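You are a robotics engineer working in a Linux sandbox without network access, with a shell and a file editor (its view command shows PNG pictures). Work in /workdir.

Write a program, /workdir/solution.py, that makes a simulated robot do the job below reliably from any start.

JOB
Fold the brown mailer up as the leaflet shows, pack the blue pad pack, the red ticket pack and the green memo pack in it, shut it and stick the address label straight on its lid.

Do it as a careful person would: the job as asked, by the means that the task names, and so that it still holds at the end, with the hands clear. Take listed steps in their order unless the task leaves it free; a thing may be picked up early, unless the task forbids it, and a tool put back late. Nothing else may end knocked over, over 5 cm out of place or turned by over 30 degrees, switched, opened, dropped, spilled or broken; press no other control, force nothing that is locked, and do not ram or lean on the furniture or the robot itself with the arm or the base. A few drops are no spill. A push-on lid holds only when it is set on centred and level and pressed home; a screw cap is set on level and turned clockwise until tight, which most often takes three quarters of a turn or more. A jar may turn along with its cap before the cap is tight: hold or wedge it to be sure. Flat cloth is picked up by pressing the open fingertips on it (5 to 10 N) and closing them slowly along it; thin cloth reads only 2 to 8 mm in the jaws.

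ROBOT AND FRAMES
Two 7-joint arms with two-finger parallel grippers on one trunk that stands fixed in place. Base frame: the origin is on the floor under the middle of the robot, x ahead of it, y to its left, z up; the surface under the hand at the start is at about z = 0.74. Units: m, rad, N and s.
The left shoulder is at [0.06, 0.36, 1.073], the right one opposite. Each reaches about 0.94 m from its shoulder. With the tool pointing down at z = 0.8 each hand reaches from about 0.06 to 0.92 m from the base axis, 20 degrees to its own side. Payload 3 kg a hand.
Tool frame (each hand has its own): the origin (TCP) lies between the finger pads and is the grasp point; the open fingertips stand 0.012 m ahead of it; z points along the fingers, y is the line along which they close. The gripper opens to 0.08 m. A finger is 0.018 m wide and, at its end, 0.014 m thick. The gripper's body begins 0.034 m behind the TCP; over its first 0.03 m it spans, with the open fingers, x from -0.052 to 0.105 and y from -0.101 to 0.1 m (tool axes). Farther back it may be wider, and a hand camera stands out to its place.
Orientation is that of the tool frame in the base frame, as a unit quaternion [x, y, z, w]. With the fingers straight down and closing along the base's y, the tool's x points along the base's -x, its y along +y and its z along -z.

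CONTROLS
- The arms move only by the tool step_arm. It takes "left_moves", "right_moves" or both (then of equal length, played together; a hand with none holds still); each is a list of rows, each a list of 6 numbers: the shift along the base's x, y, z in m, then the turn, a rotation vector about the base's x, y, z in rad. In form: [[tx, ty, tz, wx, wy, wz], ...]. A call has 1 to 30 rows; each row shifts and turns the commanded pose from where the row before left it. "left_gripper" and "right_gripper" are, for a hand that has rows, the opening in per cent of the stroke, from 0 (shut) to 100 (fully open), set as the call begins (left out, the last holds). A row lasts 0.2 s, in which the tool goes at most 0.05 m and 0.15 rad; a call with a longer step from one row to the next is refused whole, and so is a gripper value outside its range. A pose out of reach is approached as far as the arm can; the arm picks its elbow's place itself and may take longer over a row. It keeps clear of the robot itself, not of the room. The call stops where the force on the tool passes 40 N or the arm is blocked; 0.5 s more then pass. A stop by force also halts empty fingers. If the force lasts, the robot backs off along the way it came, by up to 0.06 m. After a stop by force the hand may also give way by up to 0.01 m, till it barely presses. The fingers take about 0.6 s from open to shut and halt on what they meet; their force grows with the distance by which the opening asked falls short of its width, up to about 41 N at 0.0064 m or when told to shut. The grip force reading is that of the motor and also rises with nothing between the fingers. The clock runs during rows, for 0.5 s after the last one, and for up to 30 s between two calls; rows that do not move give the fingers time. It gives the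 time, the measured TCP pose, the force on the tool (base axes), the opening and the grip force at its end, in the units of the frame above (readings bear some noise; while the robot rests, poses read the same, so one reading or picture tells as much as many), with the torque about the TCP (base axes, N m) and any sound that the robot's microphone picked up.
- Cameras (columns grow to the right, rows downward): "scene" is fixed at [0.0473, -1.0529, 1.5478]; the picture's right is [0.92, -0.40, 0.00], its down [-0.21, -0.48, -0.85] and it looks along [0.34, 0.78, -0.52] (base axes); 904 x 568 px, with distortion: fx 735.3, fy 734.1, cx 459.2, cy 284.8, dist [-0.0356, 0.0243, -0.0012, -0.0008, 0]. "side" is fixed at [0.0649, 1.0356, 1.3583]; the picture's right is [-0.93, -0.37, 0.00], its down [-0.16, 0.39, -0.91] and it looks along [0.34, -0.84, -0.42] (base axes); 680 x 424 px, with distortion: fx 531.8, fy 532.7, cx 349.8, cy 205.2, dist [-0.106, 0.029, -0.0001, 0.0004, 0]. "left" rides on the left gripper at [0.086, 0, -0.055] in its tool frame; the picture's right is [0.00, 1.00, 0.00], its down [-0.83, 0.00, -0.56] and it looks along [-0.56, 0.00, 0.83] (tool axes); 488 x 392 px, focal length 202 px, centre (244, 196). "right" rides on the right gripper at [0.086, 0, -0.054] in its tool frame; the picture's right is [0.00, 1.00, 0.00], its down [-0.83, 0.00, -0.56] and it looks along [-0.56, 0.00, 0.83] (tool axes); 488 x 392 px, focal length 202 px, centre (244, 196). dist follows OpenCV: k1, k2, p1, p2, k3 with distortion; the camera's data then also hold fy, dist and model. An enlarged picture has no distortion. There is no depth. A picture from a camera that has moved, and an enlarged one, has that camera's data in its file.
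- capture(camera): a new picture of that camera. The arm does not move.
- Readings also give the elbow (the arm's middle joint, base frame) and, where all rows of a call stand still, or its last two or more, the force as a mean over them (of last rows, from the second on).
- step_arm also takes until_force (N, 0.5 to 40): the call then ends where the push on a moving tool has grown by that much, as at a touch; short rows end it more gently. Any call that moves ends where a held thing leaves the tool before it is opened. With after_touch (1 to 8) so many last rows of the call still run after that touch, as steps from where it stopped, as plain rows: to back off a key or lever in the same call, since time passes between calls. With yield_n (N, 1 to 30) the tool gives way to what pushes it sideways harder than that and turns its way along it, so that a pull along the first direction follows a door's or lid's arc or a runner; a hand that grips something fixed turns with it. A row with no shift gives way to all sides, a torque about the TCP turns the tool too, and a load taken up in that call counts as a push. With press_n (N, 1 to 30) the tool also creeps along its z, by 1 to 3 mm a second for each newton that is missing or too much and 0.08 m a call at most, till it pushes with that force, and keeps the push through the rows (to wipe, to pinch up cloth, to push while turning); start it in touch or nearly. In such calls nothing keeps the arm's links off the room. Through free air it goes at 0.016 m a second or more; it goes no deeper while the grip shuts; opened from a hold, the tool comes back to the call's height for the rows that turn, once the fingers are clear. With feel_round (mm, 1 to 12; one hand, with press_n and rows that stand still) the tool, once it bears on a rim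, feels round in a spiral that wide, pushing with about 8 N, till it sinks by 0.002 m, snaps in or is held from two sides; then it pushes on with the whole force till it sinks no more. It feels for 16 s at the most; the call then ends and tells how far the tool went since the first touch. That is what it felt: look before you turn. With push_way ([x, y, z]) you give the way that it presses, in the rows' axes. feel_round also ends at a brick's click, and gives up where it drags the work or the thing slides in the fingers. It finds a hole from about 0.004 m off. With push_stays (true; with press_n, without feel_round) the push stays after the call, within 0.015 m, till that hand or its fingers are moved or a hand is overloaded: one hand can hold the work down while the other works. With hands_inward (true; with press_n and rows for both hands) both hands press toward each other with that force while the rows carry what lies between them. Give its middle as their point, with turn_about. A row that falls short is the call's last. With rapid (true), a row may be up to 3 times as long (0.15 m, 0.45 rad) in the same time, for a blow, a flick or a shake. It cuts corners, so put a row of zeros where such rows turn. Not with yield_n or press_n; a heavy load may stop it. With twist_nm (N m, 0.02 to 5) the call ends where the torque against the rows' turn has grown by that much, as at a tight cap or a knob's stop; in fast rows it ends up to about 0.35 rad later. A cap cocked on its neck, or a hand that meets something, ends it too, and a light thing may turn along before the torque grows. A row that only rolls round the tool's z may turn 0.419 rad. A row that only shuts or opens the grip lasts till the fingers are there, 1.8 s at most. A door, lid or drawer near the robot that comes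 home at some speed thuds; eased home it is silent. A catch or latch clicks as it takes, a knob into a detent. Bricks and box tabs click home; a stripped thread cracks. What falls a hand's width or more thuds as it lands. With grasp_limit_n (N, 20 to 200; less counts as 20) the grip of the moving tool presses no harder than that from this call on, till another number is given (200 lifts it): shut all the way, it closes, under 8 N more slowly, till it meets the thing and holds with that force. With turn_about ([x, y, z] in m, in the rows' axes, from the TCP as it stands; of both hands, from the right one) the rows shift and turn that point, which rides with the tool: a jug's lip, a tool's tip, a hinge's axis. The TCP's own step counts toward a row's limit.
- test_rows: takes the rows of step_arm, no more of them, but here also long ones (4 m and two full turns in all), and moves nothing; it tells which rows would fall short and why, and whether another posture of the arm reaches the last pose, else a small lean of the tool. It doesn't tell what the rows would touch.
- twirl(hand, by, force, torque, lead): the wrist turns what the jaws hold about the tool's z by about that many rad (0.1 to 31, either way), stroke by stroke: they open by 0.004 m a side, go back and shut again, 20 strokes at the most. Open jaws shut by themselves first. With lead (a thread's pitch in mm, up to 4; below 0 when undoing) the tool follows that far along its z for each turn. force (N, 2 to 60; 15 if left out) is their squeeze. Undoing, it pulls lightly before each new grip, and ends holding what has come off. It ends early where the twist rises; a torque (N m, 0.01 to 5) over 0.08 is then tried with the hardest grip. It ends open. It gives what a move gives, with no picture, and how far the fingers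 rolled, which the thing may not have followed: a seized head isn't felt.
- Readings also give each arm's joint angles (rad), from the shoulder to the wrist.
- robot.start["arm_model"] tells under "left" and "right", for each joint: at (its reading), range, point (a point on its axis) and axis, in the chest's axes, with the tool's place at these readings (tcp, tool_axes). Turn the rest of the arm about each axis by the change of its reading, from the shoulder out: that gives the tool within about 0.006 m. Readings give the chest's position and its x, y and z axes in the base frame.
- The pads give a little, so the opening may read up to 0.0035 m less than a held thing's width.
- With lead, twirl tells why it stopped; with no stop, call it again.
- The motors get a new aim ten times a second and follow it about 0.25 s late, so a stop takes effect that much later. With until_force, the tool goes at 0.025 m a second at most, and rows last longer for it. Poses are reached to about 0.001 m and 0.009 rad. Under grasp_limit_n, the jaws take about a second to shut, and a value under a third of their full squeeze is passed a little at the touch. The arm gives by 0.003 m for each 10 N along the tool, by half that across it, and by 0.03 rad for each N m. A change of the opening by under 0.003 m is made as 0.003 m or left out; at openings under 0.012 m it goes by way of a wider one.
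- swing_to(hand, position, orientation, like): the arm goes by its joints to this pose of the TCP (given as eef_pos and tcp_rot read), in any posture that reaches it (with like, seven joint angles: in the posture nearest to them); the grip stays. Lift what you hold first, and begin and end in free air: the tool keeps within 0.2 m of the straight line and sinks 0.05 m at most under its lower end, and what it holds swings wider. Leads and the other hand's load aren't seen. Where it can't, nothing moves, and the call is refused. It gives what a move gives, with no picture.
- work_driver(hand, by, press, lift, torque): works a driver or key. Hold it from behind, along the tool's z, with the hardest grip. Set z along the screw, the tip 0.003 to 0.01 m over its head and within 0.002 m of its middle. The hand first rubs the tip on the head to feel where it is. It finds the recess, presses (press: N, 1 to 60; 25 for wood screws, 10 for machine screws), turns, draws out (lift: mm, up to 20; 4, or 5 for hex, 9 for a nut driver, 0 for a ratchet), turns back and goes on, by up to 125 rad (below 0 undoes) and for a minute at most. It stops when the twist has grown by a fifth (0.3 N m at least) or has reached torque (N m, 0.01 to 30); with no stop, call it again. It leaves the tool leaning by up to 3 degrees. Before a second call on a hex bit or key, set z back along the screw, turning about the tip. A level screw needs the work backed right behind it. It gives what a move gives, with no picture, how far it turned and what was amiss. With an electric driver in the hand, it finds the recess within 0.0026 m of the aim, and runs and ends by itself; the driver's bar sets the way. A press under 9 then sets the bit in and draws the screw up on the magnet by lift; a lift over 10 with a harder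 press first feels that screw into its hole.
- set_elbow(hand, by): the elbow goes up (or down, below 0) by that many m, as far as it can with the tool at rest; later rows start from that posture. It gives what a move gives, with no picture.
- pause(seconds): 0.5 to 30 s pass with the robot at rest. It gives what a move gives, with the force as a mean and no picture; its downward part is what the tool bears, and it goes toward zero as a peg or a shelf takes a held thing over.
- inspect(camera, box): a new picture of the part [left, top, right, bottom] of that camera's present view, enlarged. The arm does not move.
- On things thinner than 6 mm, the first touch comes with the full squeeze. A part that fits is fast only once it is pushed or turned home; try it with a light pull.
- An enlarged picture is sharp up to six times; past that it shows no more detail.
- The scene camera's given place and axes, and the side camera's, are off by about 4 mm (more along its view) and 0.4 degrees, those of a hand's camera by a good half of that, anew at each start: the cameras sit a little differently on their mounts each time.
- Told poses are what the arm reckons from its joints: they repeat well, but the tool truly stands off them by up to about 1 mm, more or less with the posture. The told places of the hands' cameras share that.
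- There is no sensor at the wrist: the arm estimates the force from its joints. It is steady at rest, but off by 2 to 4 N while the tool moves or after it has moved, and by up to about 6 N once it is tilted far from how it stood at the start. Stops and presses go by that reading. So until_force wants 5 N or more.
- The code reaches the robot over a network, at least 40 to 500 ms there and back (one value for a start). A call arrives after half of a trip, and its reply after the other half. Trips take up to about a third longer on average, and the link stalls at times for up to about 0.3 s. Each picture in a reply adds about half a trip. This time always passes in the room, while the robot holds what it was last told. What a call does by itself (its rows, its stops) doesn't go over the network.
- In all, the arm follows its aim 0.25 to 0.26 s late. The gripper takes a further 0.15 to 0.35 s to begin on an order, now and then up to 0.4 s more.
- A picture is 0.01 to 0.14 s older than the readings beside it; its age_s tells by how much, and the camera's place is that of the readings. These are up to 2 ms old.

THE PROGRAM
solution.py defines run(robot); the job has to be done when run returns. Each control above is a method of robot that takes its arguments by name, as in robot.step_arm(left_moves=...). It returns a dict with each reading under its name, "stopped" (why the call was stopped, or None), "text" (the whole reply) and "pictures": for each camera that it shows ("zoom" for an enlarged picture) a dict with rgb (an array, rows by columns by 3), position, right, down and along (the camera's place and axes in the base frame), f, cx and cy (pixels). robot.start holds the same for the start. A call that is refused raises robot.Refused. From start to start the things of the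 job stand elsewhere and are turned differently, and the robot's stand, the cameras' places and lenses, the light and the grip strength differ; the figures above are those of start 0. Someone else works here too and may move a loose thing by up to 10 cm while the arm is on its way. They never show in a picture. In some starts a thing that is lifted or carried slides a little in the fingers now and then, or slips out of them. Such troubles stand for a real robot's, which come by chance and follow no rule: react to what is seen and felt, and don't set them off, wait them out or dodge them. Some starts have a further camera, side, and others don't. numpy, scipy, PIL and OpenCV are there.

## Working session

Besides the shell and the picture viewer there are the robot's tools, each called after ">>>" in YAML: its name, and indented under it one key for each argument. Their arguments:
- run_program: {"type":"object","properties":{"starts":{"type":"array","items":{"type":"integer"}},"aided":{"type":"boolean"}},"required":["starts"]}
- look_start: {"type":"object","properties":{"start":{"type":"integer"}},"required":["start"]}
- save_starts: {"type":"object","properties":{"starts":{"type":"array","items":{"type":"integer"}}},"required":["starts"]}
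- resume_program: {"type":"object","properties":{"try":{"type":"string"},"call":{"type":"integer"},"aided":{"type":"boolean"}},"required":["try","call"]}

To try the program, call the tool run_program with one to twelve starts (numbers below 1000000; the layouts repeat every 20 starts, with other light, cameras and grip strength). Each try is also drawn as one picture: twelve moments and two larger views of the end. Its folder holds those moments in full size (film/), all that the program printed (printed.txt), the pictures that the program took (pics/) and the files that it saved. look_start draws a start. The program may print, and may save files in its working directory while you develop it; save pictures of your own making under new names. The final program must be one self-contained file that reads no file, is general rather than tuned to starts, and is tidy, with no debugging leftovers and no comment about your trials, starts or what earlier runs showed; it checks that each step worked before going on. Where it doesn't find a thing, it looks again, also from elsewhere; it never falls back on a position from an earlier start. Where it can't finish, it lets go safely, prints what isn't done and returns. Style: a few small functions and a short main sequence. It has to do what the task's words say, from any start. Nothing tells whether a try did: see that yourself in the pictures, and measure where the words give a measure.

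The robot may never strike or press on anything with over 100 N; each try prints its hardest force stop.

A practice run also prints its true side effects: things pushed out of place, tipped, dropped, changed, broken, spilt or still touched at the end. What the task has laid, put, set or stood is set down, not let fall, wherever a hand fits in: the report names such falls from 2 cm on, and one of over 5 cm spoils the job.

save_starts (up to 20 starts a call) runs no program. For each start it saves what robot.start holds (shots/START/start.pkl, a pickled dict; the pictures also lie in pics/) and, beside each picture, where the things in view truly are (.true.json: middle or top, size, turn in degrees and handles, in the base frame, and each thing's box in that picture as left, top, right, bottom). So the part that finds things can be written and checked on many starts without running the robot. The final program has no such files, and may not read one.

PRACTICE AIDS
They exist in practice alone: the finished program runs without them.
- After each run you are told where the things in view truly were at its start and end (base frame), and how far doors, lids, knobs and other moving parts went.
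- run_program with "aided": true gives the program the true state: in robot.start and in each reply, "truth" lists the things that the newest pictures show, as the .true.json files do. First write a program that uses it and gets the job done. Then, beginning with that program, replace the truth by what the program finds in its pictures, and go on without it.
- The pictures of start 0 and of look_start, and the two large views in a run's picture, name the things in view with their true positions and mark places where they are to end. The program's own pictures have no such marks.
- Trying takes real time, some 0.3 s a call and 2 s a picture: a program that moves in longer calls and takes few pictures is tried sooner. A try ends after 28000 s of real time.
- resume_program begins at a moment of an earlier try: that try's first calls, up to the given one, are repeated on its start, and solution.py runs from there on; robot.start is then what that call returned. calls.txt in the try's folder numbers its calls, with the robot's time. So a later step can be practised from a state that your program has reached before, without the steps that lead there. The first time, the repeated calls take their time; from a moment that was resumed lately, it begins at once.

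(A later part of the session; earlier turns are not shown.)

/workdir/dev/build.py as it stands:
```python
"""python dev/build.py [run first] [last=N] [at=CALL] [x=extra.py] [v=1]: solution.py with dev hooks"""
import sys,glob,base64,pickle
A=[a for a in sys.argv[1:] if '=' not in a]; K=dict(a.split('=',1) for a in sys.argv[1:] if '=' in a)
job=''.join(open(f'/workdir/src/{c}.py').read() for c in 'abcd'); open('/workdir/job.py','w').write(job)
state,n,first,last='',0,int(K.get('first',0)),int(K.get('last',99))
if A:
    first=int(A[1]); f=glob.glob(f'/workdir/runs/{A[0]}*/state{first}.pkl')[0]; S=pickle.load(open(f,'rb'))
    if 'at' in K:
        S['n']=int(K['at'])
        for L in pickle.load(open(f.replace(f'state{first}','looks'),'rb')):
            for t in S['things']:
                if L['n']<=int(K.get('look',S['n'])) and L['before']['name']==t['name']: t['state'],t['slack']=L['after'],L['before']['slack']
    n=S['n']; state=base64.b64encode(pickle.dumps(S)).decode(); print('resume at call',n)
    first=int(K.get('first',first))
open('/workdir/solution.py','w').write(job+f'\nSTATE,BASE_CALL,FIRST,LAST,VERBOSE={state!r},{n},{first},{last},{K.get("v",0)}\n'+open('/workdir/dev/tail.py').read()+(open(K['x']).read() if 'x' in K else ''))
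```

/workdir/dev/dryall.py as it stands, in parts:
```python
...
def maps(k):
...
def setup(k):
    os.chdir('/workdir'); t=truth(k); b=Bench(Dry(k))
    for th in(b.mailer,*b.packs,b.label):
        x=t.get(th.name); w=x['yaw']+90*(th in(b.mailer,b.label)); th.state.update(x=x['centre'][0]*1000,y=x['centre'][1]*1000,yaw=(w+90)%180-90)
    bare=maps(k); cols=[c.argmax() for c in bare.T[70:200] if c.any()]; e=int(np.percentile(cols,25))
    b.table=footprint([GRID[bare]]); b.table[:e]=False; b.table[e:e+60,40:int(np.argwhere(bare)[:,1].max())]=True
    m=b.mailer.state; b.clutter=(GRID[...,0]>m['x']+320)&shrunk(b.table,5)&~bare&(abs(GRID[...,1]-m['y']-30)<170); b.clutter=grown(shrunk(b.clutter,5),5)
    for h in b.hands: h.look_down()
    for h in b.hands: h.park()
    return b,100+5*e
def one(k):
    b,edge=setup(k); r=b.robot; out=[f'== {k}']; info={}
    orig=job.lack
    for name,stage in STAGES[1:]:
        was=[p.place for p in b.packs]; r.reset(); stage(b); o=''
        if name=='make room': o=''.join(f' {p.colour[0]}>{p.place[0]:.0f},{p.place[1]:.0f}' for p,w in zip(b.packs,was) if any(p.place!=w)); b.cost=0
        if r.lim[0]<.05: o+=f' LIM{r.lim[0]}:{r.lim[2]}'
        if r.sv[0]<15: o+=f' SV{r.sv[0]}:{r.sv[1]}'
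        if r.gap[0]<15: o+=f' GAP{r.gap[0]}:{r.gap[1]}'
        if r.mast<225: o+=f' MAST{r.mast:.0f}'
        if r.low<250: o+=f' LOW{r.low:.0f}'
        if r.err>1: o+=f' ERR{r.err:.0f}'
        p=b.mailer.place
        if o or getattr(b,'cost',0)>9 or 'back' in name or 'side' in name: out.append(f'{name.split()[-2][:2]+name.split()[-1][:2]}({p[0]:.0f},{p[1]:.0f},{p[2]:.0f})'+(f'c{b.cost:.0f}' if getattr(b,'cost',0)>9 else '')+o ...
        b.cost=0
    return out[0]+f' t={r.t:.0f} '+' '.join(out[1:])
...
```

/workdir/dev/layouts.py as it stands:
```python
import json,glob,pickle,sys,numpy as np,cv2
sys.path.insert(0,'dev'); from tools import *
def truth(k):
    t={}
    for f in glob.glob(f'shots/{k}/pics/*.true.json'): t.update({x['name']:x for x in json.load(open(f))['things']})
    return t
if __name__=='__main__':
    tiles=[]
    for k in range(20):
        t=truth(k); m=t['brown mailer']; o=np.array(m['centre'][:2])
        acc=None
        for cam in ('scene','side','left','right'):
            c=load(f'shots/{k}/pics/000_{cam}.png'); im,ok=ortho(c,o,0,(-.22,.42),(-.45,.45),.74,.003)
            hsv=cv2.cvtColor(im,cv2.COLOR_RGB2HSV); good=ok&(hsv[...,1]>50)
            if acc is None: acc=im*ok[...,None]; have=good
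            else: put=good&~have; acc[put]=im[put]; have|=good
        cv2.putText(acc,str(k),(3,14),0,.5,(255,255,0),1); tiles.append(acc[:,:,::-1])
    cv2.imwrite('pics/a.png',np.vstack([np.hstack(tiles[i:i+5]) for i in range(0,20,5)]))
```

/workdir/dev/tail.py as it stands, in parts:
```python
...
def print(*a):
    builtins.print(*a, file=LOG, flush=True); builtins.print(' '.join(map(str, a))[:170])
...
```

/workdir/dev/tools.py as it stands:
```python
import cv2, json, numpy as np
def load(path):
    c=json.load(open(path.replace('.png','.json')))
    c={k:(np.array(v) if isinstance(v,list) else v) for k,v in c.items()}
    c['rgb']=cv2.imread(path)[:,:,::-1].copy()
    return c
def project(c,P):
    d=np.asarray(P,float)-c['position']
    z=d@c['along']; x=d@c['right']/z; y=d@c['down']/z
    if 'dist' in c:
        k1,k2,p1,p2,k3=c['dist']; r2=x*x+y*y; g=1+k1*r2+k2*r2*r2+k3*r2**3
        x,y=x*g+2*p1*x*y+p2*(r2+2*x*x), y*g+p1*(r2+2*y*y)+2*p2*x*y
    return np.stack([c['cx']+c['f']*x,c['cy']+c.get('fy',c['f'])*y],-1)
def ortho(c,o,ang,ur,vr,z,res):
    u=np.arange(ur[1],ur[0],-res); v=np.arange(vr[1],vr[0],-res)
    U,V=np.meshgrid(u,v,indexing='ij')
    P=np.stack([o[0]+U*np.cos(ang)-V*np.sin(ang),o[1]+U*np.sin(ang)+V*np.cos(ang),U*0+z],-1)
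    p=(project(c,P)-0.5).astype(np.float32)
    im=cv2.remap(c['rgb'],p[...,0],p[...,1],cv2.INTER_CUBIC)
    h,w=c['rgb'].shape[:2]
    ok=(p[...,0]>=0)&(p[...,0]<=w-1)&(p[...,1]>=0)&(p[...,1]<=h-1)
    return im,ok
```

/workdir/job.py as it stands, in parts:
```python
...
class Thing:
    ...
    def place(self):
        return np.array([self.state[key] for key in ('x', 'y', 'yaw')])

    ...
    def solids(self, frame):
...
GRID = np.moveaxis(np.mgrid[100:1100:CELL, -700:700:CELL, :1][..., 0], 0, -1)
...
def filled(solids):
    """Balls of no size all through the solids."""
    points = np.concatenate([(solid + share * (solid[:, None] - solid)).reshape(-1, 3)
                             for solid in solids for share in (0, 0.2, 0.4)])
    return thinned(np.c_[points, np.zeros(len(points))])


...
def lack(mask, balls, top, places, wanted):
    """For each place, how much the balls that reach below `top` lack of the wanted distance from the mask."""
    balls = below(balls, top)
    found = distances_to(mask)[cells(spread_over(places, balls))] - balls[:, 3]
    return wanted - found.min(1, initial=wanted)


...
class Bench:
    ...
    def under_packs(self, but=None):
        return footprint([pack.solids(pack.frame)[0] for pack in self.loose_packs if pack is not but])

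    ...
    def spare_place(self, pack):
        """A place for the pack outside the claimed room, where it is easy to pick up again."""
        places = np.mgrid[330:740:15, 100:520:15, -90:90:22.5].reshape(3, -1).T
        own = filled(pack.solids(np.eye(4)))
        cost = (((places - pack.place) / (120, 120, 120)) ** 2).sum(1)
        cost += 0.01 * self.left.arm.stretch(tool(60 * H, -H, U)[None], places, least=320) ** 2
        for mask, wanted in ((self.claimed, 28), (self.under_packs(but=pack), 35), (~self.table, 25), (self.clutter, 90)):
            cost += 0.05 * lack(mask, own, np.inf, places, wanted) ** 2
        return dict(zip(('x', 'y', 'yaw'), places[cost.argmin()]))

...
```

```bash
cd /workdir; cat src/b.py; cat dev/tail.py
```

```text
# -------------------------------------------------------------------- arms

HAND_BALLS = np.array([(0, 0, -250, 46), (0, 0, -185, 47), (0, 0, -135, 42), (92, 0, -64, 20), (-32, 0, -63, 24)]
                      + [(0, y, z, 22) for y in (-84, -30, 30, 84) for z in (-85, -57)]
                      + [(0, y, 0, 13) for y in (-40, 0, 40)], float)
LINK_RADII = np.array([56, 45, 58, 70, 50])
ELBOW = 3
RADII = np.r_[LINK_RADII, HAND_BALLS[:, 3]]
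FLANGE, WRIST_OFFSET = 207, 88
MAST = np.array([-230, 0])
PARKED = np.array([0, -0.35, 0, 2.6, 0.25, 0.85, -1.6])


class Arm:
    """An arm's kinematics, worked out for many postures at once."""

    def __init__(self, model, chest, sign):
        self.sign = sign
        self.zero, self.limits = np.array(model['at']), np.array(model['range'])
        self.points = 1000 * (np.array(model['point']) + chest) - TABLE
        self.tcp = 1000 * (np.array(model['tcp']) + chest) - TABLE
        self.axes = np.array([unit(np.array(axis)) for axis in model['axis']])
        self.tool_axes = np.array(model['tool_axes']).T
        self.cross = np.array([np.cross(np.eye(3), axis) for axis in self.axes])

    def forward(self, joints):
        angles = (joints - self.zero)[..., None, None]
        turns = np.eye(3) + np.sin(angles) * self.cross + (1 - np.cos(angles)) * (self.cross @ self.cross)
        turn, shift = np.tile(np.eye(3), (len(joints), 1, 1)), 0
        points, axes = np.empty((2, len(joints), 7, 3))
        for i in range(7):
            points[:, i], axes[:, i] = turn @ self.points[i] + shift, turn @ self.axes[i]
            turn = turn @ turns[:, i]
            shift = points[:, i] - turn @ self.points[i]
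        return turn @ self.tcp + shift, turn @ self.tool_axes, points, axes

    def toward(self, joints, pose, shoulders=None):
        """A least-motion step toward the pose, as the arm takes it; also gives the Jacobians."""
        tcp, turn, points, axes = self.forward(joints)
        error = np.c_[pose[..., :3, 3] - tcp,
                      200 * Rotation.from_matrix(pose[..., :3, :3] @ turn.swapaxes(1, 2)).as_rotvec()]
        columns = np.concatenate([np.cross(axes, tcp[:, None] - points), 200 * axes], 2)
        jacobian = columns.swapaxes(1, 2)
        inverse = columns @ np.linalg.inv(jacobian @ columns + 10 * np.eye(6))
        change = (inverse @ error[..., None])[..., 0]
        if shoulders is not None:
            change += (np.eye(7) - inverse @ jacobian)[..., 0] * (shoulders - joints[:, 0])[:, None]
        return joints + change * np.minimum(1, 0.3 / (np.abs(change).max(1, keepdims=True) + 1e-9)), jacobian

    def postures(self, pose):
        """Postures that reach a parking pose, from one end of the shoulder's swing to the other."""
        x, y = (pose[:3, 3] - self.points[0])[:2]
        shoulders = self.axes[0, 2] * np.arctan2(y, x) + np.arange(-1.3, 1.31, 0.1)
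        joints = np.tile(PARKED, (len(shoulders), 1))
        for k in range(43):
            joints = self.toward(joints, pose, shoulders if k < 40 else None)[0]
        return joints

    def follow(self, joints, pose):
        """The next postures on the way and their balls, with their margins.

        The margins are those to the joints' limits, to a singularity and to the robot's mast.
        """
        joints, jacobian = self.toward(joints, pose)
        balls = self.balls(joints)
        to_limits = np.minimum(joints - self.limits[:, 0], self.limits[:, 1] - joints)
        to_singularity = np.linalg.svd(jacobian, compute_uv=False)[:, -1]
        to_mast = np.linalg.norm(balls[:, ELBOW, :2] - MAST, axis=1) - 190
        return joints, balls, np.c_[to_limits / 0.3, to_singularity / 50, to_mast / 60]

    def balls(self, joints):
        """The middles of the balls that fill the forearm and the hand."""
        tcp, turn, points, axes = self.forward(joints)
        wrist, elbow, bulge = points[:, 4], points[:, 3], -self.sign * axes[:, 5]
        links = [wrist + 75 * bulge, 0.7 * wrist + 0.3 * elbow + 60 * bulge,
                 0.44 * wrist + 0.56 * elbow, elbow, wrist]
        return np.concatenate([np.stack(links, 1), tcp[:, None] + HAND_BALLS[:, :3] @ turn.swapaxes(1, 2)], 1)

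    def stretch(self, poses, places, least=240):
        """For each of a thing's places, how far the poses in its axes take the wrist out of easy reach."""
        flanges = poses[:, :3, 3] - FLANGE * poses[:, :3, 2]
        few = np.unique(np.rint(flanges / 20), axis=0, return_index=True)[1]
        flanges, tcps = (spread_over(places, points[few]) for points in (flanges, poses[:, :3, 3]))
        arms = flanges - self.points[0]
        along = (arms * (tcps - flanges)).sum(2) / FLANGE
        reach = np.hypot(along, np.sqrt(np.abs((arms ** 2).sum(2) - along ** 2)) - WRIST_OFFSET)
        return np.maximum(reach.max(1) - 675, 0) + np.maximum(least - reach.min(1), 0)


def room_between(first, second):
    """The margin between two arms' balls, for each pair of their postures; the hands may come close."""
    links = len(LINK_RADII)
    gaps = cdist(first.reshape(-1, 3), second.reshape(-1, 3)).reshape(len(first), len(RADII), len(second), -1)
    gaps -= RADII[:, None, None] + RADII
    return (np.minimum(gaps[:, :links].min((1, 3)), gaps[..., :links].min((1, 3))) - 10) / 50


def strain(margins):
    return np.clip(1 - margins, 0, 3) ** 2


def upright(pose, share=1.0):
    """The pose turned by a share of the way to pointing straight down."""
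    axis = np.cross(pose[:3, 2], -H)
    angle = np.degrees(np.arccos(np.clip(-pose[2, 2], -1, 1)))
    return moved(pose, turn=np.clip(share, 0, 1) * angle * axis / (np.linalg.norm(axis) + 1e-9))


class Hand:
    """One hand. `aim` is its commanded pose; during a rehearsal its moves only go into the script."""

    def __init__(self, bench, name, sign):
        self.bench, self.name, self.sign, self.out = bench, name, sign, sign * V
        start = bench.robot.start
        self.arm = Arm(start['arm_model'][name], np.array(start['chest position']), sign)
        self.mount, self.table_colour = np.zeros(6), None
        self.parked = False
        self.aim = self.measured()

    @property
    def other(self):
        return self.bench.right if self is self.bench.left else self.bench.left

    def reading(self, what):
        return np.array(self.bench.readings[f'{self.name}_{what}'])

    def measured(self):
        turn = Rotation.from_quat(self.reading('tcp_rot')).as_rotvec(degrees=True)
        return rigid(1000 * self.reading('eef_pos') - TABLE, turn)

    def holds(self, least, most):
        return self.bench.rehearsing or least < 1000 * self.reading('gripper_width') < most

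    def view(self):
        picture = self.bench.robot.capture(camera=self.name)['pictures'][self.name]
        if self.table_colour is None:
            self.table_colour = table_colour(picture['rgb'])
        return View(picture, self.table_colour, self.mount)

    def sees(self, thing):
        return self.bench.rehearsing or showing(thing, [self.view()]) > 0.3

    def rows(self, poses, step, turn_step):
        """Rows that lead through the poses, each with the index of the pose it heads for."""
        rows = []
        for i, (start, end) in enumerate(zip([self.aim, *poses], poses)):
            count, shift, turn = steps_between(start, end, step, turn_step)
            rows += [(i, [*shift / 1000, *np.radians(turn)])] * count
        return rows

    def go(self, *poses, grip=None, step=30, turn=7, wait=1, **options):
        """Move through the poses, `step` and `turn` to a row; True if it ended at a touch."""
        poses, self.parked = poses or (self.aim,), False
        if self.bench.rehearsing:
            self.bench.script += [(self, pose, False) for pose in traced([self.aim, *poses])]
            self.aim = poses[-1]
            return True
        self.bench.last_moved = self
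        rows = self.rows(poses, step, turn) + [(len(poses) - 1, [0] * 6)] * wait
        opening = {} if grip is None else {f'{self.name}_gripper': min(grip / 0.8, 100)}
        for first in range(0, len(rows), 30):
            batch = rows[first:first + 30]
            reply = self.bench.call('step_arm', **{f'{self.name}_moves': [row for _, row in batch]},
                                    **(opening if first == 0 else {}), **options)
            if reply['stopped'] or 'out of reach' in reply['text']:
                self.aim, why = self.measured(), reply['stopped'] or 'out of reach'
                if 'as much as was asked' in why or 'press_n' in options:
                    return True
                if 'left the tool' not in why:
                    raise Trouble(f'{self.name} hand: {why}')
                nearest = min(range(batch[0][0], batch[-1][0] + 1),
                              key=lambda i: np.linalg.norm(poses[i][:3, 3] - self.aim[:3, 3]))
                return self.go(*poses[nearest:], step=step, turn=turn, wait=wait, **options)
        self.aim = poses[-1]
        return False

    def reckon(self):
        """Take the measured pose for the commanded one; only right in free air."""
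        if not self.bench.rehearsing:
            self.aim = self.measured()

    def grip(self, opening, **options):
        self.go(grip=opening, wait=5, **options)

    def rise(self, height, step=10):
        self.go(rigid(height * H) @ self.aim, step=step)
        self.reckon()

    def touch(self, pose, above=7, force=6):
        """Come down on something that is expected at the pose."""
        self.go(rigid(above * H) @ pose, step=10)
        beyond = 0 if self.bench.rehearsing else 9
        if not self.go(rigid(-beyond * H) @ pose, step=2, wait=0, until_force=force):
            raise Trouble(f'{self.name} hand: nothing under the fingers')

    def press(self, force):
        self.go(wait=8, press_n=force, push_way=[0, 0, -1], push_stays=True)

    def heading(self, pose):
        """How far the tool's x is turned outward from the robot, on the side the wrist can turn."""
        x = upright(pose)[:3, 0]
        return (np.degrees(np.arctan2(x @ self.out, -x[0])) + 125) % 360 - 125

    def travel(self, pose, grip=None, height=200):
        """Go up, over and down to the pose."""
        height = max(height, pose[2, 3])
        start, end = (upright(moved(p, max(height - p[2, 3], 0) * H), (height - p[2, 3]) / 200)
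                      for p in (self.aim, pose))
        way = [start, end, pose]
        if abs(self.heading(start) - self.heading(end)) > 120:
            heading = (self.heading(start) + self.heading(end)) / 2
            way.insert(1, tool((start + end)[:3, 3] / 2, -H, arc(-U, self.out, heading), (0, 0, 0)))
        self.go(*way, grip=grip, step=45, turn=8)
        self.reckon()

    def park(self):
        """Stand off beside the mailer, with the camera on it."""
        point = (470, self.bench.mailer.state['y'] + 290 * self.sign, 260)
        self.travel(tool(point, lean(self.out, 12), self.out), grip=80)
        self.parked = True

    def look_down(self):
        place = self.bench.mailer.state
        self.travel(tool((place['x'] - 50, place['y'] + 190 * self.sign, 270), lean(U, 24), -U), height=290)

    def strains(self, postures, script):
        """How hard the script is from each posture, if the other hand takes its best ones whenever it is free to."""
        other = self.other
        joints = {self: postures, other: other.reading('joint angles')[None]}
        balls = {hand: hand.arm.balls(joints[hand]) for hand in joints}
        margins = {hand: np.ones((1, 1)) for hand in joints}
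        total, room = 0, np.ones((1, 1))

        def least_of_other():
            return (strain(room) + strain(margins[other]).sum(1)).min(1)

        for hand, pose, free in script:
            if free and hand is self:
                break
            if free:
                total += least_of_other()
                joints[other], margins[other], room = other.arm.postures(pose), np.ones((1, 1)), 1
            joints[hand], balls[hand], present = hand.arm.follow(joints[hand], pose)
            margins[hand] = np.minimum(margins[hand], present)
            room = np.minimum(room, room_between(balls[self], balls[other]))
        return total + least_of_other() + strain(margins[self]).sum(1)

    def take_posture(self, scripts):
        """Swing, in place, to the posture that is best for the easiest of the scripts; returns which that is."""
        postures = np.r_[self.arm.postures(self.aim), [self.reading('joint angles')]]
        strains = np.array([self.strains(postures, script) + 0.1 * rank for rank, script in enumerate(scripts)])
        sure = 0.3 * strains[:, :-3] + 0.4 * strains[:, 1:-2] + 0.3 * strains[:, 2:-1]
        easiest, best = np.unravel_index((sure + 1e-3 * np.abs(postures[1:-2, 0])).argmin(), sure.shape)
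        nearest = np.abs(postures[1:-2] - postures[-1]).max(1).argmin()
        if max(strains[easiest, -1], sure[easiest, nearest]) > sure.min() + 0.02:
            self.bench.call('swing_to', hand=self.name, like=list(postures[best + 1]),
                            position=list((self.aim[:3, 3] + TABLE) / 1000),
                            orientation=list(Rotation.from_matrix(self.aim[:3, :3]).as_quat()))
            self.reckon()
        return easiest


# ---------------------------------------------------------------- dev hooks
import base64, pickle, sys, time, traceback
np.set_printoptions(precision=1, suppress=True, linewidth=200)
import builtins
LOG = open('log.txt', 'w')
def log(*a):
    builtins.print(*a, file=LOG, flush=True)
    if VERBOSE: builtins.print(*a)
def print(*a):
    builtins.print(*a, file=LOG, flush=True); builtins.print(' '.join(map(str, a))[:170])
SHORT = lambda n: (n.replace('brown mailer ', '').replace('lid wing', 'wing').replace('wall top', 'top').replace(' wall', '').replace(' flap', ''))
TINY = lambda n: n.replace('left ', 'l').replace('right ', 'r').replace('front ear', 'fe').replace('back ear', 'be')
class Spy:
    def __init__(s, robot):
        s.r, s.start, s.Refused, s.n, s.truth, s.t, s.looks = robot, dict(robot.start), robot.Refused, BASE_CALL, {}, 0, []
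        s.note(s.start)
    def note(s, r):
        for t in r.get('truth') or []: s.truth[t['name']] = dict(t, when=s.n)
        s.t = r.get('time_s', s.t)
    def __getattr__(s, name):
        def f(**k):
            s.n += 1
            r = getattr(s.r, name)(**k); s.note(r)
            odd = [l for l in r['text'].split('\n') if any(w in l for w in ('heard', 'out of reach', 'fell short', 'meet'))]
            if (r.get('stopped') and 'as much as was asked' not in r['stopped']) or odd:
                (log if 'click' in str(odd) else print)(f'   #{s.n} {where()}', (r.get('stopped') or '')[:90], [l[:110] for l in odd])
            if name == 'step_arm' and 'press_n' not in k:
                for h in ('left', 'right'):
                    if h + '_moves' in k and np.linalg.norm(r[h + '_force']) > 15: log(f'   #{s.n} {where()} {h} F', np.array(r[h + '_force']))
            return r
        return f
def where():
    f = sys._getframe(2)
    while f.f_code.co_name in ('go', 'travel', 'call', 'touch', 'rise', 'approach', 'grip', 'press', 'take_posture', 'view', '<listcomp>', '<lambda>', 'locate', 'look', 'recognise', 'spy_recognise', 'perform'): f = f.f_back
    return f.f_code.co_name
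_recognise, _fit, _view, _best = Bench.recognise, fit, Hand.view, Bench.best_place
def spy_view(hand):
    v = _view(hand); v.call, v.hand = hand.bench.robot.n, hand.name; return v
def spy_fit(thing, views, *a):
    thing.q = _fit(thing, views, *a); return thing.q
def versus(spy, thing):
    T = {n: t for n, t in spy.truth.items() if t['when'] >= spy.n - 3}; o = ''
    t = T.get(thing.name)
    if t:
        e = thing.place - [1000 * t['centre'][0], 1000 * t['centre'][1], t['yaw'] + 90 * (thing.colour in ('brown', 'white'))]
        e[2] = (e[2] + 90) % 180 - 90; o = f' err{e}' + (f" tilt{t['tilt']}" if t['tilt'] > 1 else '')
    if thing.colour == 'brown':
        now = {SHORT(n): t['now'] for n, t in T.items() if 'now' in t}
        o += ' ' + ' '.join(f'{TINY(k)}={thing.state[k]:.0f}' + (f'/{now[k]:.0f}' if k in now else '') for k in thing.panels
                            if k in thing.fresh0 or abs(now.get(k, thing.state[k]) - thing.state[k]) > 4)
    if thing.colour == 'white': o += f" slope{thing.state['slope']:.0f} pitch{thing.state['pitch']:.0f} z{thing.state['z']:.0f}"
    return o
def spy_recognise(bench, thing, views):
    thing.q = 0
    before = copy(thing); before.state, before.slack = dict(thing.state), dict(thing.slack); thing.fresh0 = list(thing.fresh)
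    ok = _recognise(bench, thing, views); spy = bench.robot; shown = showing(thing, views)
    spy.looks.append(dict(n=spy.n, before=vars(before), after=dict(thing.state), ok=ok, views=[(v.call, v.hand) for v in views],
                          truth={n: t for n, t in spy.truth.items() if t['when'] >= spy.n - 3},
                          cams={h.name: (h.mount.copy(), h.table_colour) for h in bench.hands}))
    text = versus(spy, thing)
    if True:
        (log if ok else print)(f' #{spy.n} {spy.t:.0f}s {where()} {thing.colour}{"" if ok else " NOT FOUND"} {thing.place} q{thing.q:.2f} s{shown:.2f}{text}')
    return ok
def spy_best(bench, *a, **k):
    place = _best(bench, *a, **k)
    if not bench.rehearsing: log('  place', place if not isinstance(place, dict) else np.array(list(place.values())))
    return place
Bench.recognise, fit, Hand.view, Bench.best_place = spy_recognise, spy_fit, spy_view, spy_best
def snapshot(bench):
    return dict(n=bench.robot.n, start={k: bench.robot.start[k] for k in ('arm_model', 'chest position')},
                things=[vars(t) for t in (bench.mailer, bench.label, *bench.packs)],
                hands=[{k: v for k, v in vars(h).items() if k not in ('bench', 'arm', 'go')} for h in bench.hands],
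                maps={k: np.packbits(getattr(bench, k)) for k in ('table', 'clutter') if getattr(bench, k) is not None})
def run(robot):
    spy = Spy(robot); state = pickle.loads(base64.b64decode(STATE)) if STATE else None
    if state: spy.start.update(state['start'])
    bench = Bench(spy)
    if state:
        for t, d in zip((bench.mailer, bench.label, *bench.packs), state['things']): t.state.update(d['state']); t.slack, t.fresh = d['slack'], d['fresh']
        for h, d in zip(bench.hands, state['hands']): vars(h).update(d); h.reckon()
        for k, m in state['maps'].items(): setattr(bench, k, np.unpackbits(m)[:GRID[..., 0].size].reshape(GRID.shape[:2]) > 0)
    t0 = time.process_time()
    try:
        SETUP(bench); i = FIRST - 1
        for i, (name, stage) in list(enumerate(STAGES))[FIRST:LAST]:
            pickle.dump(snapshot(bench), open(f'state{i}.pkl', 'wb'))
            log(f'== {i} {name} #{spy.n} {spy.t:.0f}s cpu {time.process_time() - t0:.0f}')
            if not succeeds(bench, name, stage): print('NOT DONE'); break
        else: pickle.dump(snapshot(bench), open(f'state{i + 1}.pkl', 'wb')); print(f'END #{spy.n} {spy.t:.0f}s cpu {time.process_time() - t0:.0f}')
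    except Exception: traceback.print_exc(file=sys.stdout)
    pickle.dump(spy.looks, open('looks.pkl', 'wb'))
def SETUP(bench): pass
def probe(bench, hand, tag='', keys=('outer', 'top', 'inner'), camera='scene'):
    spy = bench.robot; F, w, clicks = hand.reading('force'), 1000 * hand.reading('gripper_width'), bench.clicks
    g = hand.reading('grasp_force'); spy.capture(camera=camera); T = spy.truth
    now = {SHORT(n): t['now'] for n, t in T.items() if 'now' in t and t['when'] == spy.n}; m = T['brown mailer']
    e = np.linalg.inv(bench.mailer.frame) @ [1000 * m['centre'][0], 1000 * m['centre'][1], 1000 * m['centre'][2] - 740, 1]
    R = bench.mailer.frame[:3, :3]
    if keys[0] == 'outer':
        a = np.radians(np.cumsum([now.get(f'{hand.name} {k}', np.nan) for k in keys])); tab = 83.2 + 1.5j + np.exp(1j * a) @ [71, 6.7, 72]
        p = (np.linalg.inv(bench.mailer.frame) @ hand.measured() @ [0, 0, 12, 1]); tag += f' tab{tab.real:.1f},{tab.imag:.1f} tip{p[1] * hand.sign:.1f},{p[2]:.1f} '
    print(f'#{spy.n} {tag}', *[f"{now.get(k if k in now else f'{hand.name} {k}', np.nan):.0f}" for k in keys], f"b{now.get('back', np.nan):.0f} f{now.get('front', np.nan):.0f} t{m['tilt']}",
          np.rint(e[:3]).astype(int), f'w{w:.0f} g{g:.0f}', np.rint(F @ R).astype(int), 'CLICK' * (clicks > getattr(bench, 'clicks0', 0))); bench.clicks0 = clicks
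def probing(bench, hand, **k):
    go = hand.go
    def probed(*a, **o):
        r = go(*a, **o)
        if not bench.rehearsing: probe(bench, hand, str(sys._getframe(1).f_lineno), **k)
        return r
    hand.go = probed
```

```bash
cd /workdir; python -c "
import pickle
t=pickle.load(open('dev/tables.pkl','rb')); print(type(t)); 
for k in range(20): print(k, t[k])
"; cat dev/dry2.py | head -60; sed -n 335,343p src/c.py
```

```text
<class 'dict'>
0 {'front': 250, 'left': 275, 'bare': array([[False, False, False, ..., False, False, False],
       [False, False, False, ..., False, False, False],
       [False, False, False, ..., False, False, False],
       ...,
       [False, False, False, ..., False, False, False],
       [False, False, False, ..., False, False, False],
       [False, False, False, ..., False, False, False]], shape=(200, 280))}
1 {'front': 245, 'left': 425, 'bare': array([[False, False, False, ..., False, False, False],
       [False, False, False, ..., False, False, False],
       [False, False, False, ..., False, False, False],
       ...,
       [False, False, False, ..., False, False, False],
       [False, False, False, ..., False, False, False],
       [False, False, False, ..., False, False, False]], shape=(200, 280))}
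2 {'front': 335, 'left': 330, 'bare': array([[False, False, False, ..., False, False, False],
       [False, False, False, ..., False, False, False],
       [False, False, False, ..., False, False, False],
       ...,
       [ True,  True,  True, ..., False, False, False],
       [ True,  True,  True, ..., False, False, False],
       [ True,  True,  True, ..., False, False, False]], shape=(200, 280))}
3 {'front': 240, 'left': 385, 'bare': array([[False, False, False, ..., False, False, False],
       [False, False, False, ..., False, False, False],
       [False, False, False, ..., False, False, False],
       ...,
       [False, False, False, ..., False, False, False],
       [False, False, False, ..., False, False, False],
       [False, False, False, ..., False, False, False]], shape=(200, 280))}
4 {'front': 350, 'left': 435, 'bare': array([[False, False, False, ..., False, False, False],
       [False, False, False, ..., False, False, False],
       [False, False, False, ..., False, False, False],
       ...,
       [False, False, False, ..., False, False, False],
       [False, False, False, ..., False, False, False],
       [False, False, False, ..., False, False, False]], shape=(200, 280))}
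5 {'front': 295, 'left': 485, 'bare': array([[False, False, False, ..., False, False, False],
       [False, False, False, ..., False, False, False],
       [False, False, False, ..., False, False, False],
       ...,
       [ True,  True,  True, ..., False, False, False],
       [ True,  True,  True, ..., False, False, False],
       [ True,  True,  True, ..., False, False, False]], shape=(200, 280))}
6 {'front': 230, 'left': 480, 'bare': array([[False, False, False, ..., False, False, False],
       [False, False, False, ..., False, False, False],
       [False, False, False, ..., False, False, False],
       ...,
       [ True,  True,  True, ..., False, False, False],
       [ True,  True,  True, ..., False, False, False],
       [ True,  True,  True, ..., False, False, False]], shape=(200, 280))}
7 {'front': 345, 'left': 285, 'bare': array([[False, False, False, ..., False, False, False],
       [False, False, False, ..., False, False, False],
       [False, False, False, ..., False, False, False],
       ...,
       [ True,  True,  True, ..., False, False, False],
       [ True,  True,  True, ..., False, False, False],
       [ True,  True,  True, ..., False, False, False]], shape=(200, 280))}
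8 {'front': 240, 'left': 355, 'bare': array([[False, False, False, ..., False, False, False],
       [False, False, False, ..., False, False, False],
       [False, False, False, ..., False, False, False],
       ...,
       [False, False, False, ..., False, False, False],
       [False, False, False, ..., False, False, False],
       [False, False, False, ..., False, False, False]], shape=(200, 280))}
9 {'front': 340, 'left': 430, 'bare': array([[False, False, False, ..., False, False, False],
       [False, False, False, ..., False, False, False],
       [False, False, False, ..., False, False, False],
       ...,
       [ True,  True,  True, ..., False, False, False],
       [ True,  True,  True, ..., False, False, False],
       [ True,  True,  True, ..., False, False, False]], shape=(200, 280))}
10 {'front': 395, 'left': 335, 'bare': array([[False, False, False, ..., False, False, False],
       [False, False, False, ..., False, False, False],
       [False, False, False, ..., False, False, False],
       ...,
       [ True,  True,  True, ..., False, False, False],
       [ True,  True,  True, ..., False, False, False],
       [ True,  True,  True, ..., False, False, False]], shape=(200, 280))}
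11 {'front': 340, 'left': 385, 'bare': array([[False, False, False, ..., False, False, False],
       [False, False, False, ..., False, False, False],
       [False, False, False, ..., False, False, False],
       ...,
       [ True,  True,  True, ..., False, False, False],
       [ True,  True,  True, ..., False, False, False],
       [ True,  True,  True, ..., False, False, False]], shape=(200, 280))}
12 {'front': 345, 'left': 335, 'bare': array([[False, False, False, ..., False, False, False],
       [False, False, False, ..., False, False, False],
       [False, False, False, ..., False, False, False],
       ...,
       [ True,  True,  True, ..., False, False, False],
       [ True,  True,  True, ..., False, False, False],
       [ True,  True,  True, ..., False, False, False]], shape=(200, 280))}
13 {'front': 300, 'left': 285, 'bare': array([[False, False, False, ..., False, False, False],
       [False, False, False, ..., False, False, False],
       [False, False, False, ..., False, False, False],
       ...,
       [False, False, False, ..., False, False, False],
       [False, False, False, ..., False, False, False],
       [False, False, False, ..., False, False, False]], shape=(200, 280))}
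14 {'front': 300, 'left': 430, 'bare': array([[False, False, False, ..., False, False, False],
       [False, False, False, ..., False, False, False],
       [False, False, False, ..., False, False, False],
       ...,
       [ True,  True,  True, ..., False, False, False],
       [False, False, False, ..., False, False, False],
       [False, False, False, ..., False, False, False]], shape=(200, 280))}
15 {'front': 345, 'left': 330, 'bare': array([[False, False, False, ..., False, False, False],
       [False, False, False, ..., False, False, False],
       [False, False, False, ..., False, False, False],
       ...,
       [ True,  True,  True, ..., False, False, False],
       [ True,  True,  True, ..., False, False, False],
       [ True,  True,  True, ..., False, False, False]], shape=(200, 280))}
16 {'front': 295, 'left': 480, 'bare': array([[False, False, False, ..., False, False, False],
       [False, False, False, ..., False, False, False],
       [False, False, False, ..., False, False, False],
       ...,
       [ True,  True,  True, ..., False, False, False],
       [ True,  True,  True, ..., False, False, False],
       [ True,  True,  True, ..., False, False, False]], shape=(200, 280))}
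17 {'front': 245, 'left': 330, 'bare': array([[False, False, False, ..., False, False, False],
       [False, False, False, ..., False, False, False],
       [False, False, False, ..., False, False, False],
       ...,
       [False, False, False, ..., False, False, False],
       [False, False, False, ..., False, False, False],
       [False, False, False, ..., False, False, False]], shape=(200, 280))}
18 {'front': 295, 'left': 335, 'bare': array([[False, False, False, ..., False, False, False],
       [False, False, False, ..., False, False, False],
       [False, False, False, ..., False, False, False],
       ...,
       [ True,  True,  True, ..., False, False, False],
       [ True,  True,  True, ..., False, False, False],
       [ True,  True,  True, ..., False, False, False]], shape=(200, 280))}
19 {'front': 345, 'left': 480, 'bare': array([[False, False, False, ..., False, False, False],
       [False, False, False, ..., False, False, False],
       [False, False, False, ..., False, False, False],
       ...,
       [ True,  True,  True, ..., False, False, False],
       [ True,  True,  True, ..., False, False, False],
       [ True,  True,  True, ..., False, False, False]], shape=(200, 280))}
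"""Kinematics-only robot for job.py; vision is replaced by belief."""
import sys,pickle,time,numpy as np
sys.path[:0]=['/workdir','/workdir/dev']
import job; from job import *
from layouts import truth
np.set_printoptions(precision=2,suppress=True,linewidth=200)
class Refused(Exception): pass
class Dry:
    Refused=Refused
    def __init__(s,k=18):
        s.start=pickle.load(open(f'/workdir/shots/{k}/start.pkl','rb')); s.t=0
        s.arm={h:Arm(s.start['arm_model'][h],np.array(s.start['chest position']),g) for h,g in(('left',1),('right',-1))}
        s.q={h:np.array([s.start[h+'_joint angles']]) for h in s.arm}; s.cmd={}
        for h,a in s.arm.items():
            x,R,_,_=a.forward(s.q[h]); s.cmd[h]=rigid(x[0]); s.cmd[h][:3,:3]=Rotation.from_matrix(R[0]).as_matrix()
        s.start.update(s.reply()); s.reset()
    def reset(s): s.lim=(9,''); s.sv=(999,''); s.gap=(999,''); s.err=0; s.swings=0; s.mast=999; s.low=999
    def reply(s,stopped=None):
        r={'stopped':stopped,'text':'click','time_s':s.t}
        for h in s.arm:
            r[h+'_eef_pos']=(s.cmd[h][:3,3]+TABLE)/1000; r[h+'_tcp_rot']=Rotation.from_matrix(s.cmd[h][:3,:3]).as_quat(); r[h+'_joint angles']=s.q[h][0]; r[h+'_gripper_width']=.005
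        return r
    def follow(s,h):
        a=s.arm[h]
        for _ in range(8):
            q,J=a.toward(s.q[h],s.cmd[h]); q=np.clip(q,a.limits[:,0],a.limits[:,1]); d=np.abs(q-s.q[h]).max(); s.q[h]=q
            if d<.02: break
        else: s.err=max(s.err,np.linalg.norm(a.forward(q)[0]-s.cmd[h][:3,3]))
        m=np.minimum(q-a.limits[:,0],a.limits[:,1]-q)[0]; w=s.where()
        s.lim=min(s.lim,(float(round(m.min(),2)),int(s.t),f'{h[0]}{m.argmin()+1} {w}')); s.sv=min(s.sv,(round(np.linalg.svd(J[0],compute_uv=False)[-1]),f'{h[0]} {w}'))
        A,B=[s.arm[x].balls(s.q[x])[0] for x in s.arm]; G=np.linalg.norm(A[:,None]-B,axis=2)-RADII[:,None]-RADII
        for X in(A,B): s.mast=min(s.mast,np.hypot(X[3,0]+230,X[3,1])); s.low=min(s.low,X[3,2])
        s.gap=min(s.gap,(round(min(G[:5].min(),G[:,:5].min())),f'{h[0]} {w}'))
    def where(s):
        f=sys._getframe(3)
        while f.f_code.co_name in('go','travel','call','touch','rise','approach','grip','press','take_posture'): f=f.f_back
        return f.f_code.co_name
    def step_arm(s,left_moves=None,right_moves=None,until_force=None,**kw):
        h,rows=('left',left_moves) if left_moves else ('right',right_moves); s.t+=.2*len(rows)+.8
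        for r in rows:
            assert np.linalg.norm(r[:3])<=.05 and np.linalg.norm(r[3:])<=.15
            if any(r): s.cmd[h]=moved(s.cmd[h],np.array(r[:3])*1000,np.degrees(r[3:])); s.follow(h)
        if until_force and until_force<10: s.cmd[h]=rigid(8*H)@s.cmd[h]; return s.reply('as much as was asked')
        return s.reply()
    def swing_to(s,hand,position,orientation,like):
        s.q[hand]=np.array([like]); s.follow(hand); s.t+=6; s.swings+=1; return s.reply()
def believe():
    def locate(self,*things):
        for t in things: t.fresh=[]
        return []
    Bench.look=locate; Hand.holds=lambda *a:True; Hand.view=lambda s:None; job.showing=lambda t,*a:t.colour!='white'; Bench.recognise=lambda s,t,v:True
def bench_at(x,y,yaw,k=18):
    b=Bench(Dry(k)); b.mailer.state.update(x=x,y=y,yaw=yaw)
    for h in b.hands: h.park()
    return b

def crease_back_wall(hand, box):
    """Push on the back wall itself, so that it stays upright."""
    def at(fold):
        point = on_panel(BACK_CREASE + 35 * hand.out, U, fold, 60)
        return box.frame @ resting(point, arc(U, H, fold - 90), lean(U, np.clip(130 - fold, 5, 50)), U)

    behind_lid = (235 * np.cos(np.radians(box.state['back'])) - 4) * U + 40 * H
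    behind_lid = moved(at(66), box.frame[:3, :3] @ behind_lid)
```

View /workdir/start0/pics/000_scene.png

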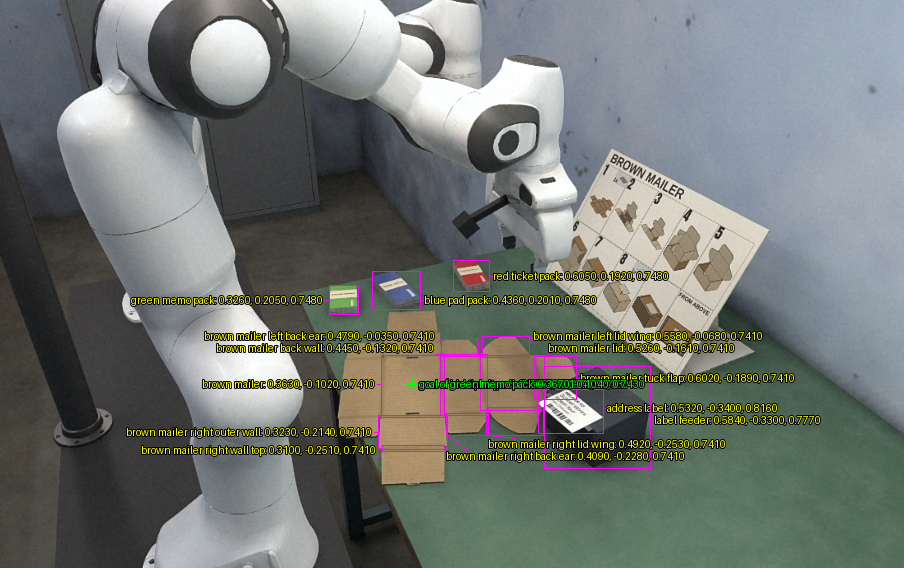

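```bash
cd /workdir; export OMP_NUM_THREADS=1 OPENBLAS_NUM_THREADS=1
python - <<'E'
import sys; sys.path.insert(0,'dev'); from sub import sub
sub('c','''        for mask, wanted in ((self.claimed, 28), (self.under_packs(but=pack), 35), (~self.table, 25), (self.clutter, 90)):
            cost += 0.05 * lack(mask, own, np.inf, places, wanted) ** 2
        return''','''        others = self.under_packs(but=pack)
        for mask, wanted, weight in ((self.claimed, 28, 0.05), (self.clutter, 90, 0.05), (others, 35, 0.05),
                                     (others, 24, 5), (~self.table, 20, 0.05), (~self.table, 10, 50)):
            cost += weight * lack(mask, own, np.inf, places, wanted) ** 2
        return''')
sub('c',"np.mgrid[330:740:15, 100:520:15, -90:90:22.5]","np.mgrid[280:740:10, 100:520:10, -90:90:22.5]")
s=open('dev/dryall.py').read()
a=s.index("    bare=maps(k); cols"); b=s.index("    m=b.mailer.state")
s=s[:a]+'''    T=pickle.load(open('/workdir/dev/tables.pkl','rb'))[k]; front=295 if k==6 else T['front']; bare=maps(k); e=(front-100)//5
    b.table=(GRID[...,0]>=front-5)&(GRID[...,1]<=T['left']+8)&(GRID[...,0]<front+680)&(GRID[...,1]>-650)
'''+s[b:]
s=s.replace("""        if name=='make room': o=''.join(f' {p.colour[0]}>{p.place[0]:.0f},{p.place[1]:.0f}'""","""        if name=='make room': o=''.join(f' {p.colour[0]}>{p.place[0]:.0f},{p.place[1]:.0f},{p.place[2]:.0f}[{lack(b.claimed,filled(p.solids(np.eye(4))),np.inf,p.place[None],28)[0]:.0f}]'""")
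open('dev/dryall.py','w').write(s)
E
python dev/build.py >/dev/null; cd dev; time python dryall.py "range(20)"
```

```text
== 0 t=1145 maro(363,-102,-20) b>730,240,0[3] r>590,210,68[53] g>310,220,-22[23] bawa(426,4,0) lesi(474,28,15) GAP10:l lock_side risi(510,76,-15) riwi(522,-44,15) MAST217 thtu(510,40,-8) MAST217
== 1 t=1167 maro(408,-11,2) b>670,390,0[1] r>730,300,22[7] g>360,370,45[23] bawa(462,160,-8) lesi(510,88,0) risi(486,184,-15) riwi(558,-44,22) MAST219
== 2 t=1141 maro(443,19,-19) b>680,270,-22[0] r>720,170,0[23] g>550,300,0[14] bawa(462,16,8) lesi(522,-20,0) risi(522,76,-8)
== 3 t=1066 bawa(402,4,-8) MAST225 lesi(438,-20,0) GAP8:l lock_side risi(498,136,-8) riwi(522,-8,15) MAST215
== 4 t=1052 bawa(450,-8,8) lesi(510,-56,8) risi(510,88,-15)
== 5 t=1087 maro(409,103,-4) g>460,400,22[0] bawa(438,112,-8) lesi(474,-20,-15) risi(474,136,-22)
== 6 t=1129 maro(402,108,-12) b>720,390,45[0] r>440,450,0[33] g>580,420,68[0] bawa(474,148,8)c10 lesi(498,4,-8) risi(474,52,-22)
== 7 t=1125 maro(492,-128,-1) b>730,230,22[2] r>450,260,0[58] g>600,240,0[53] bawa(450,-20,15) lesi(498,-80,0) risi(522,76,-8)
== 8 t=1146 maro(367,-53,-16) b>730,330,0[18] r>590,330,0[23] g>320,250,68[23] bawa(426,124,-8) MAST215 lesi(522,4,0) risi(486,100,-15) thtu(498,40,-8) MAST221
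== 9 t=1128 maro(481,87,-33) r>730,210,-68[0] g>480,380,-22[0] frwa(419,57,-33) GAP13:r park bawa(438,88,-8) lesi(522,-20,0) risi(522,64,-15)
== 10 t=1095 maro(527,-8,-15) r>600,310,0[7] g>470,300,0[57] bawa(474,28,8) lesi(522,-20,0) risi(510,88,-8)
== 11 t=1094 maro(502,-29,-18) b>650,320,22[0] g>460,330,22[0] bawa(462,28,8) lesi(522,-20,0) risi(522,64,-8) riwi(510,-56,8) MAST218
== 12 t=1125 maro(448,-84,14) b>630,300,0[1] r>720,220,22[3] g>500,300,0[8] bawa(474,16,15) lesi(522,-20,0) risi(522,64,-8)
== 13 t=1124 maro(482,-123,0) b>720,250,0[0] r>570,260,0[43] g>330,200,-90[43] bawa(474,40,15) lesi(498,-56,-8) risi(510,76,-8)
== 14 t=1110 maro(396,57,15) r>650,260,22[1] g>460,380,22[0] frwa(382,27,15) MAST208 bawa(438,76,-8) lesi(474,-20,-8) risi(474,100,-22)
== 15 t=1093 maro(445,-61,21) r>540,300,0[2] g>420,300,0[18] frwa(415,19,21) MAST220 bawa(474,16,15) lesi(522,-20,0) risi(522,64,-8)
== 16 t=1058 bawa(426,64,-8) lesi(486,-8,-15) risi(474,76,-30)
== 17 t=1169 maro(378,-78,13) b>500,300,0[23] r>730,280,-22[0] g>620,280,-90[44] bawa(390,-20,8) lesi(498,-8,0) risi(522,100,-15)
== 18 t=1127 maro(395,-28,-5) b>690,280,-22[0] r>540,310,0[10] g>420,300,0[33] bawa(426,4,0) lesi(510,-8,-8) risi(486,88,-15) riwi(522,-8,15) MAST220
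== 19 t=1118 maro(503,141,-16) b>700,290,-22[0] bawa(438,28,0) lesi(498,-20,0) risi(474,100,-15)
real	4m35.811s
user	8m22.297s
sys	0m29.:00s
```

```bash
cd /workdir; cat dev/replay.py dev/relook.py; python dev/replay.py 079_start29 439 green
```

```text
"""python dev/replay.py run call [colour] : redo a look, draw it"""
import sys,glob,pickle,time; sys.path[:0]=['/workdir','/workdir/dev']
from job import *; from tools import load
np.set_printoptions(precision=1,suppress=True,linewidth=200)
SHORT=lambda n:(n.replace('brown mailer ','').replace('lid wing','wing').replace('wall top','top').replace(' wall','').replace(' flap',''))
def pictures(d):
    calls=[int(l.split()[0]) for l in open(d+'/calls.txt') if l.split()[-1] in('capture','inspect')]
    fs=sorted(f for f in glob.glob(d+'/pics/*.png') if '/000_' not in f)
    return dict(zip(calls[len(calls)-len(fs):],fs))
def looks(d):
    P=pictures(d)
    for L in pickle.load(open(d+'/looks.pkl','rb')):
        L['files']=[P[c] for c,h in L['views']]; L['dir']=d; yield L
def restore(L):
    pics=[load(f) for f in L['files']]; views=[View(p,L['cams'][h][1],L['cams'][h][0]) for p,(c,h) in zip(pics,L['views'])]
    B=L['before']; th=Thing(B['name'],B['colour'],mailer_panels() if B['colour']=='brown' else B['panels']); th.state.update(B['state']); th.slack=dict(B['slack']); th.fresh=list(B['fresh'])
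    return th,views,pics
def draw(views,th,pics,sc=.75):
    F=[]
    for v,p in zip(views,pics):
        im=cv2.resize(p['rgb'][:,:,::-1],None,fx=2,fy=2)
        for s in th.solids(th.frame): cv2.polylines(im,[cv2.convexHull(np.clip(v.project(v.seen(s)),-3000,3000).astype(np.float32)).astype(np.int32)],True,(255,255,0),1)
        for x,y in v.outline(th).astype(int): cv2.circle(im,(int(x),int(y)),2,(255,0,255),-1)
        F.append(cv2.resize(im,None,fx=sc,fy=sc,interpolation=cv2.INTER_AREA))
    return F
def sheet(F,cols=2):
    F=F+[F[0]*0]*(-len(F)%cols); cv2.imwrite('/workdir/pics/a.png',np.vstack([np.hstack(F[i:i+cols]) for i in range(0,len(F),cols)]))
def versus(th,T):
    t=T.get(th.name); o=''
    if t: e=th.place-[1000*t['centre'][0],1000*t['centre'][1],t['yaw']+90*(th.colour in('brown','white'))]; e[2]=(e[2]+90)%180-90; o=f"err{e} tilt{th.state['pitch']:.0f}/{t['tilt']}"
    now={SHORT(n):t['now'] for n,t in T.items() if 'now' in t}
    return o+' '+' '.join(f'{k}={th.state[k]:.0f}/{now[k]:.0f}' for k in th.panels if k in now and (k in th.fresh or abs(now[k]-th.state[k])>3))
if __name__=='__main__':
    d=glob.glob(f'/workdir/runs/{sys.argv[1]}*')[0]; F=[]; col=(sys.argv[3:] or ['brown'])[0]
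    for n in eval(sys.argv[2]+','):
        L=[L for L in looks(d) if L['n']==n and L['before']['colour']==col][0]; th,views,pics=restore(L)
        q=fit(th,views); print(n,th.place,f'q{q:.2f} s{showing(th,views):.2f}',versus(th,L['truth'])); F+=draw(views,th,pics)
    sheet(F)
"""python dev/relook.py runs... : redo all looks with the present code"""
from replay import *
from multiprocessing import Pool
def one(L):
    th,views,pics=restore(L); q=fit(th,views); s=showing(th,views); t=L['truth'].get(th.name); e=0
    if t: e=th.place-[1000*t['centre'][0],1000*t['centre'][1],t['yaw']+90*(th.colour in('brown','white'))]; e[2]=(e[2]+90)%180-90; e=np.abs(e).max()
    now={SHORT(n):t['now'] for n,t in L['truth'].items() if 'now' in t}; f=max([abs(now[k]-th.state[k]) for k in th.fresh if k in now],default=0)
    return th.colour,q,s,e,f,f"{L['dir'][-12:]} #{L['n']} {th.colour} q{q:.2f} s{s:.2f} "+versus(th,L['truth'])
if __name__=='__main__':
    K=dict(a.split('=') for a in sys.argv[1:] if '=' in a)
    Ls=[L for r in sys.argv[1:] if '=' not in r for d in sorted(glob.glob(f'/workdir/runs/{r}*')) for L in looks(d) if L['before']['colour'] in K.get('c','brown blue red green white')]
    with Pool(2) as P: R=P.map(one,Ls)
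    for r in R:
        if r[1]<float(K.get('q',.7)) or r[2]<float(K.get('s',.45)) or r[3]>float(K.get('e',4)) or r[4]>float(K.get('f',5)): print(r[5])
    for c in sorted({r[0] for r in R}):
        A=np.array([r[1:5] for r in R if r[0]==c]); print(c,len(A),'q/s 10%',np.percentile(A[:,:2],10,axis=0).round(2).tolist(),'err 90%',np.percentile(A[:,2:],90,axis=0).round(1))
439 [492.5 384.8   1.1] q0.50 s0.42 err[-11.5  -1.2   0.1] tilt0/0 
```

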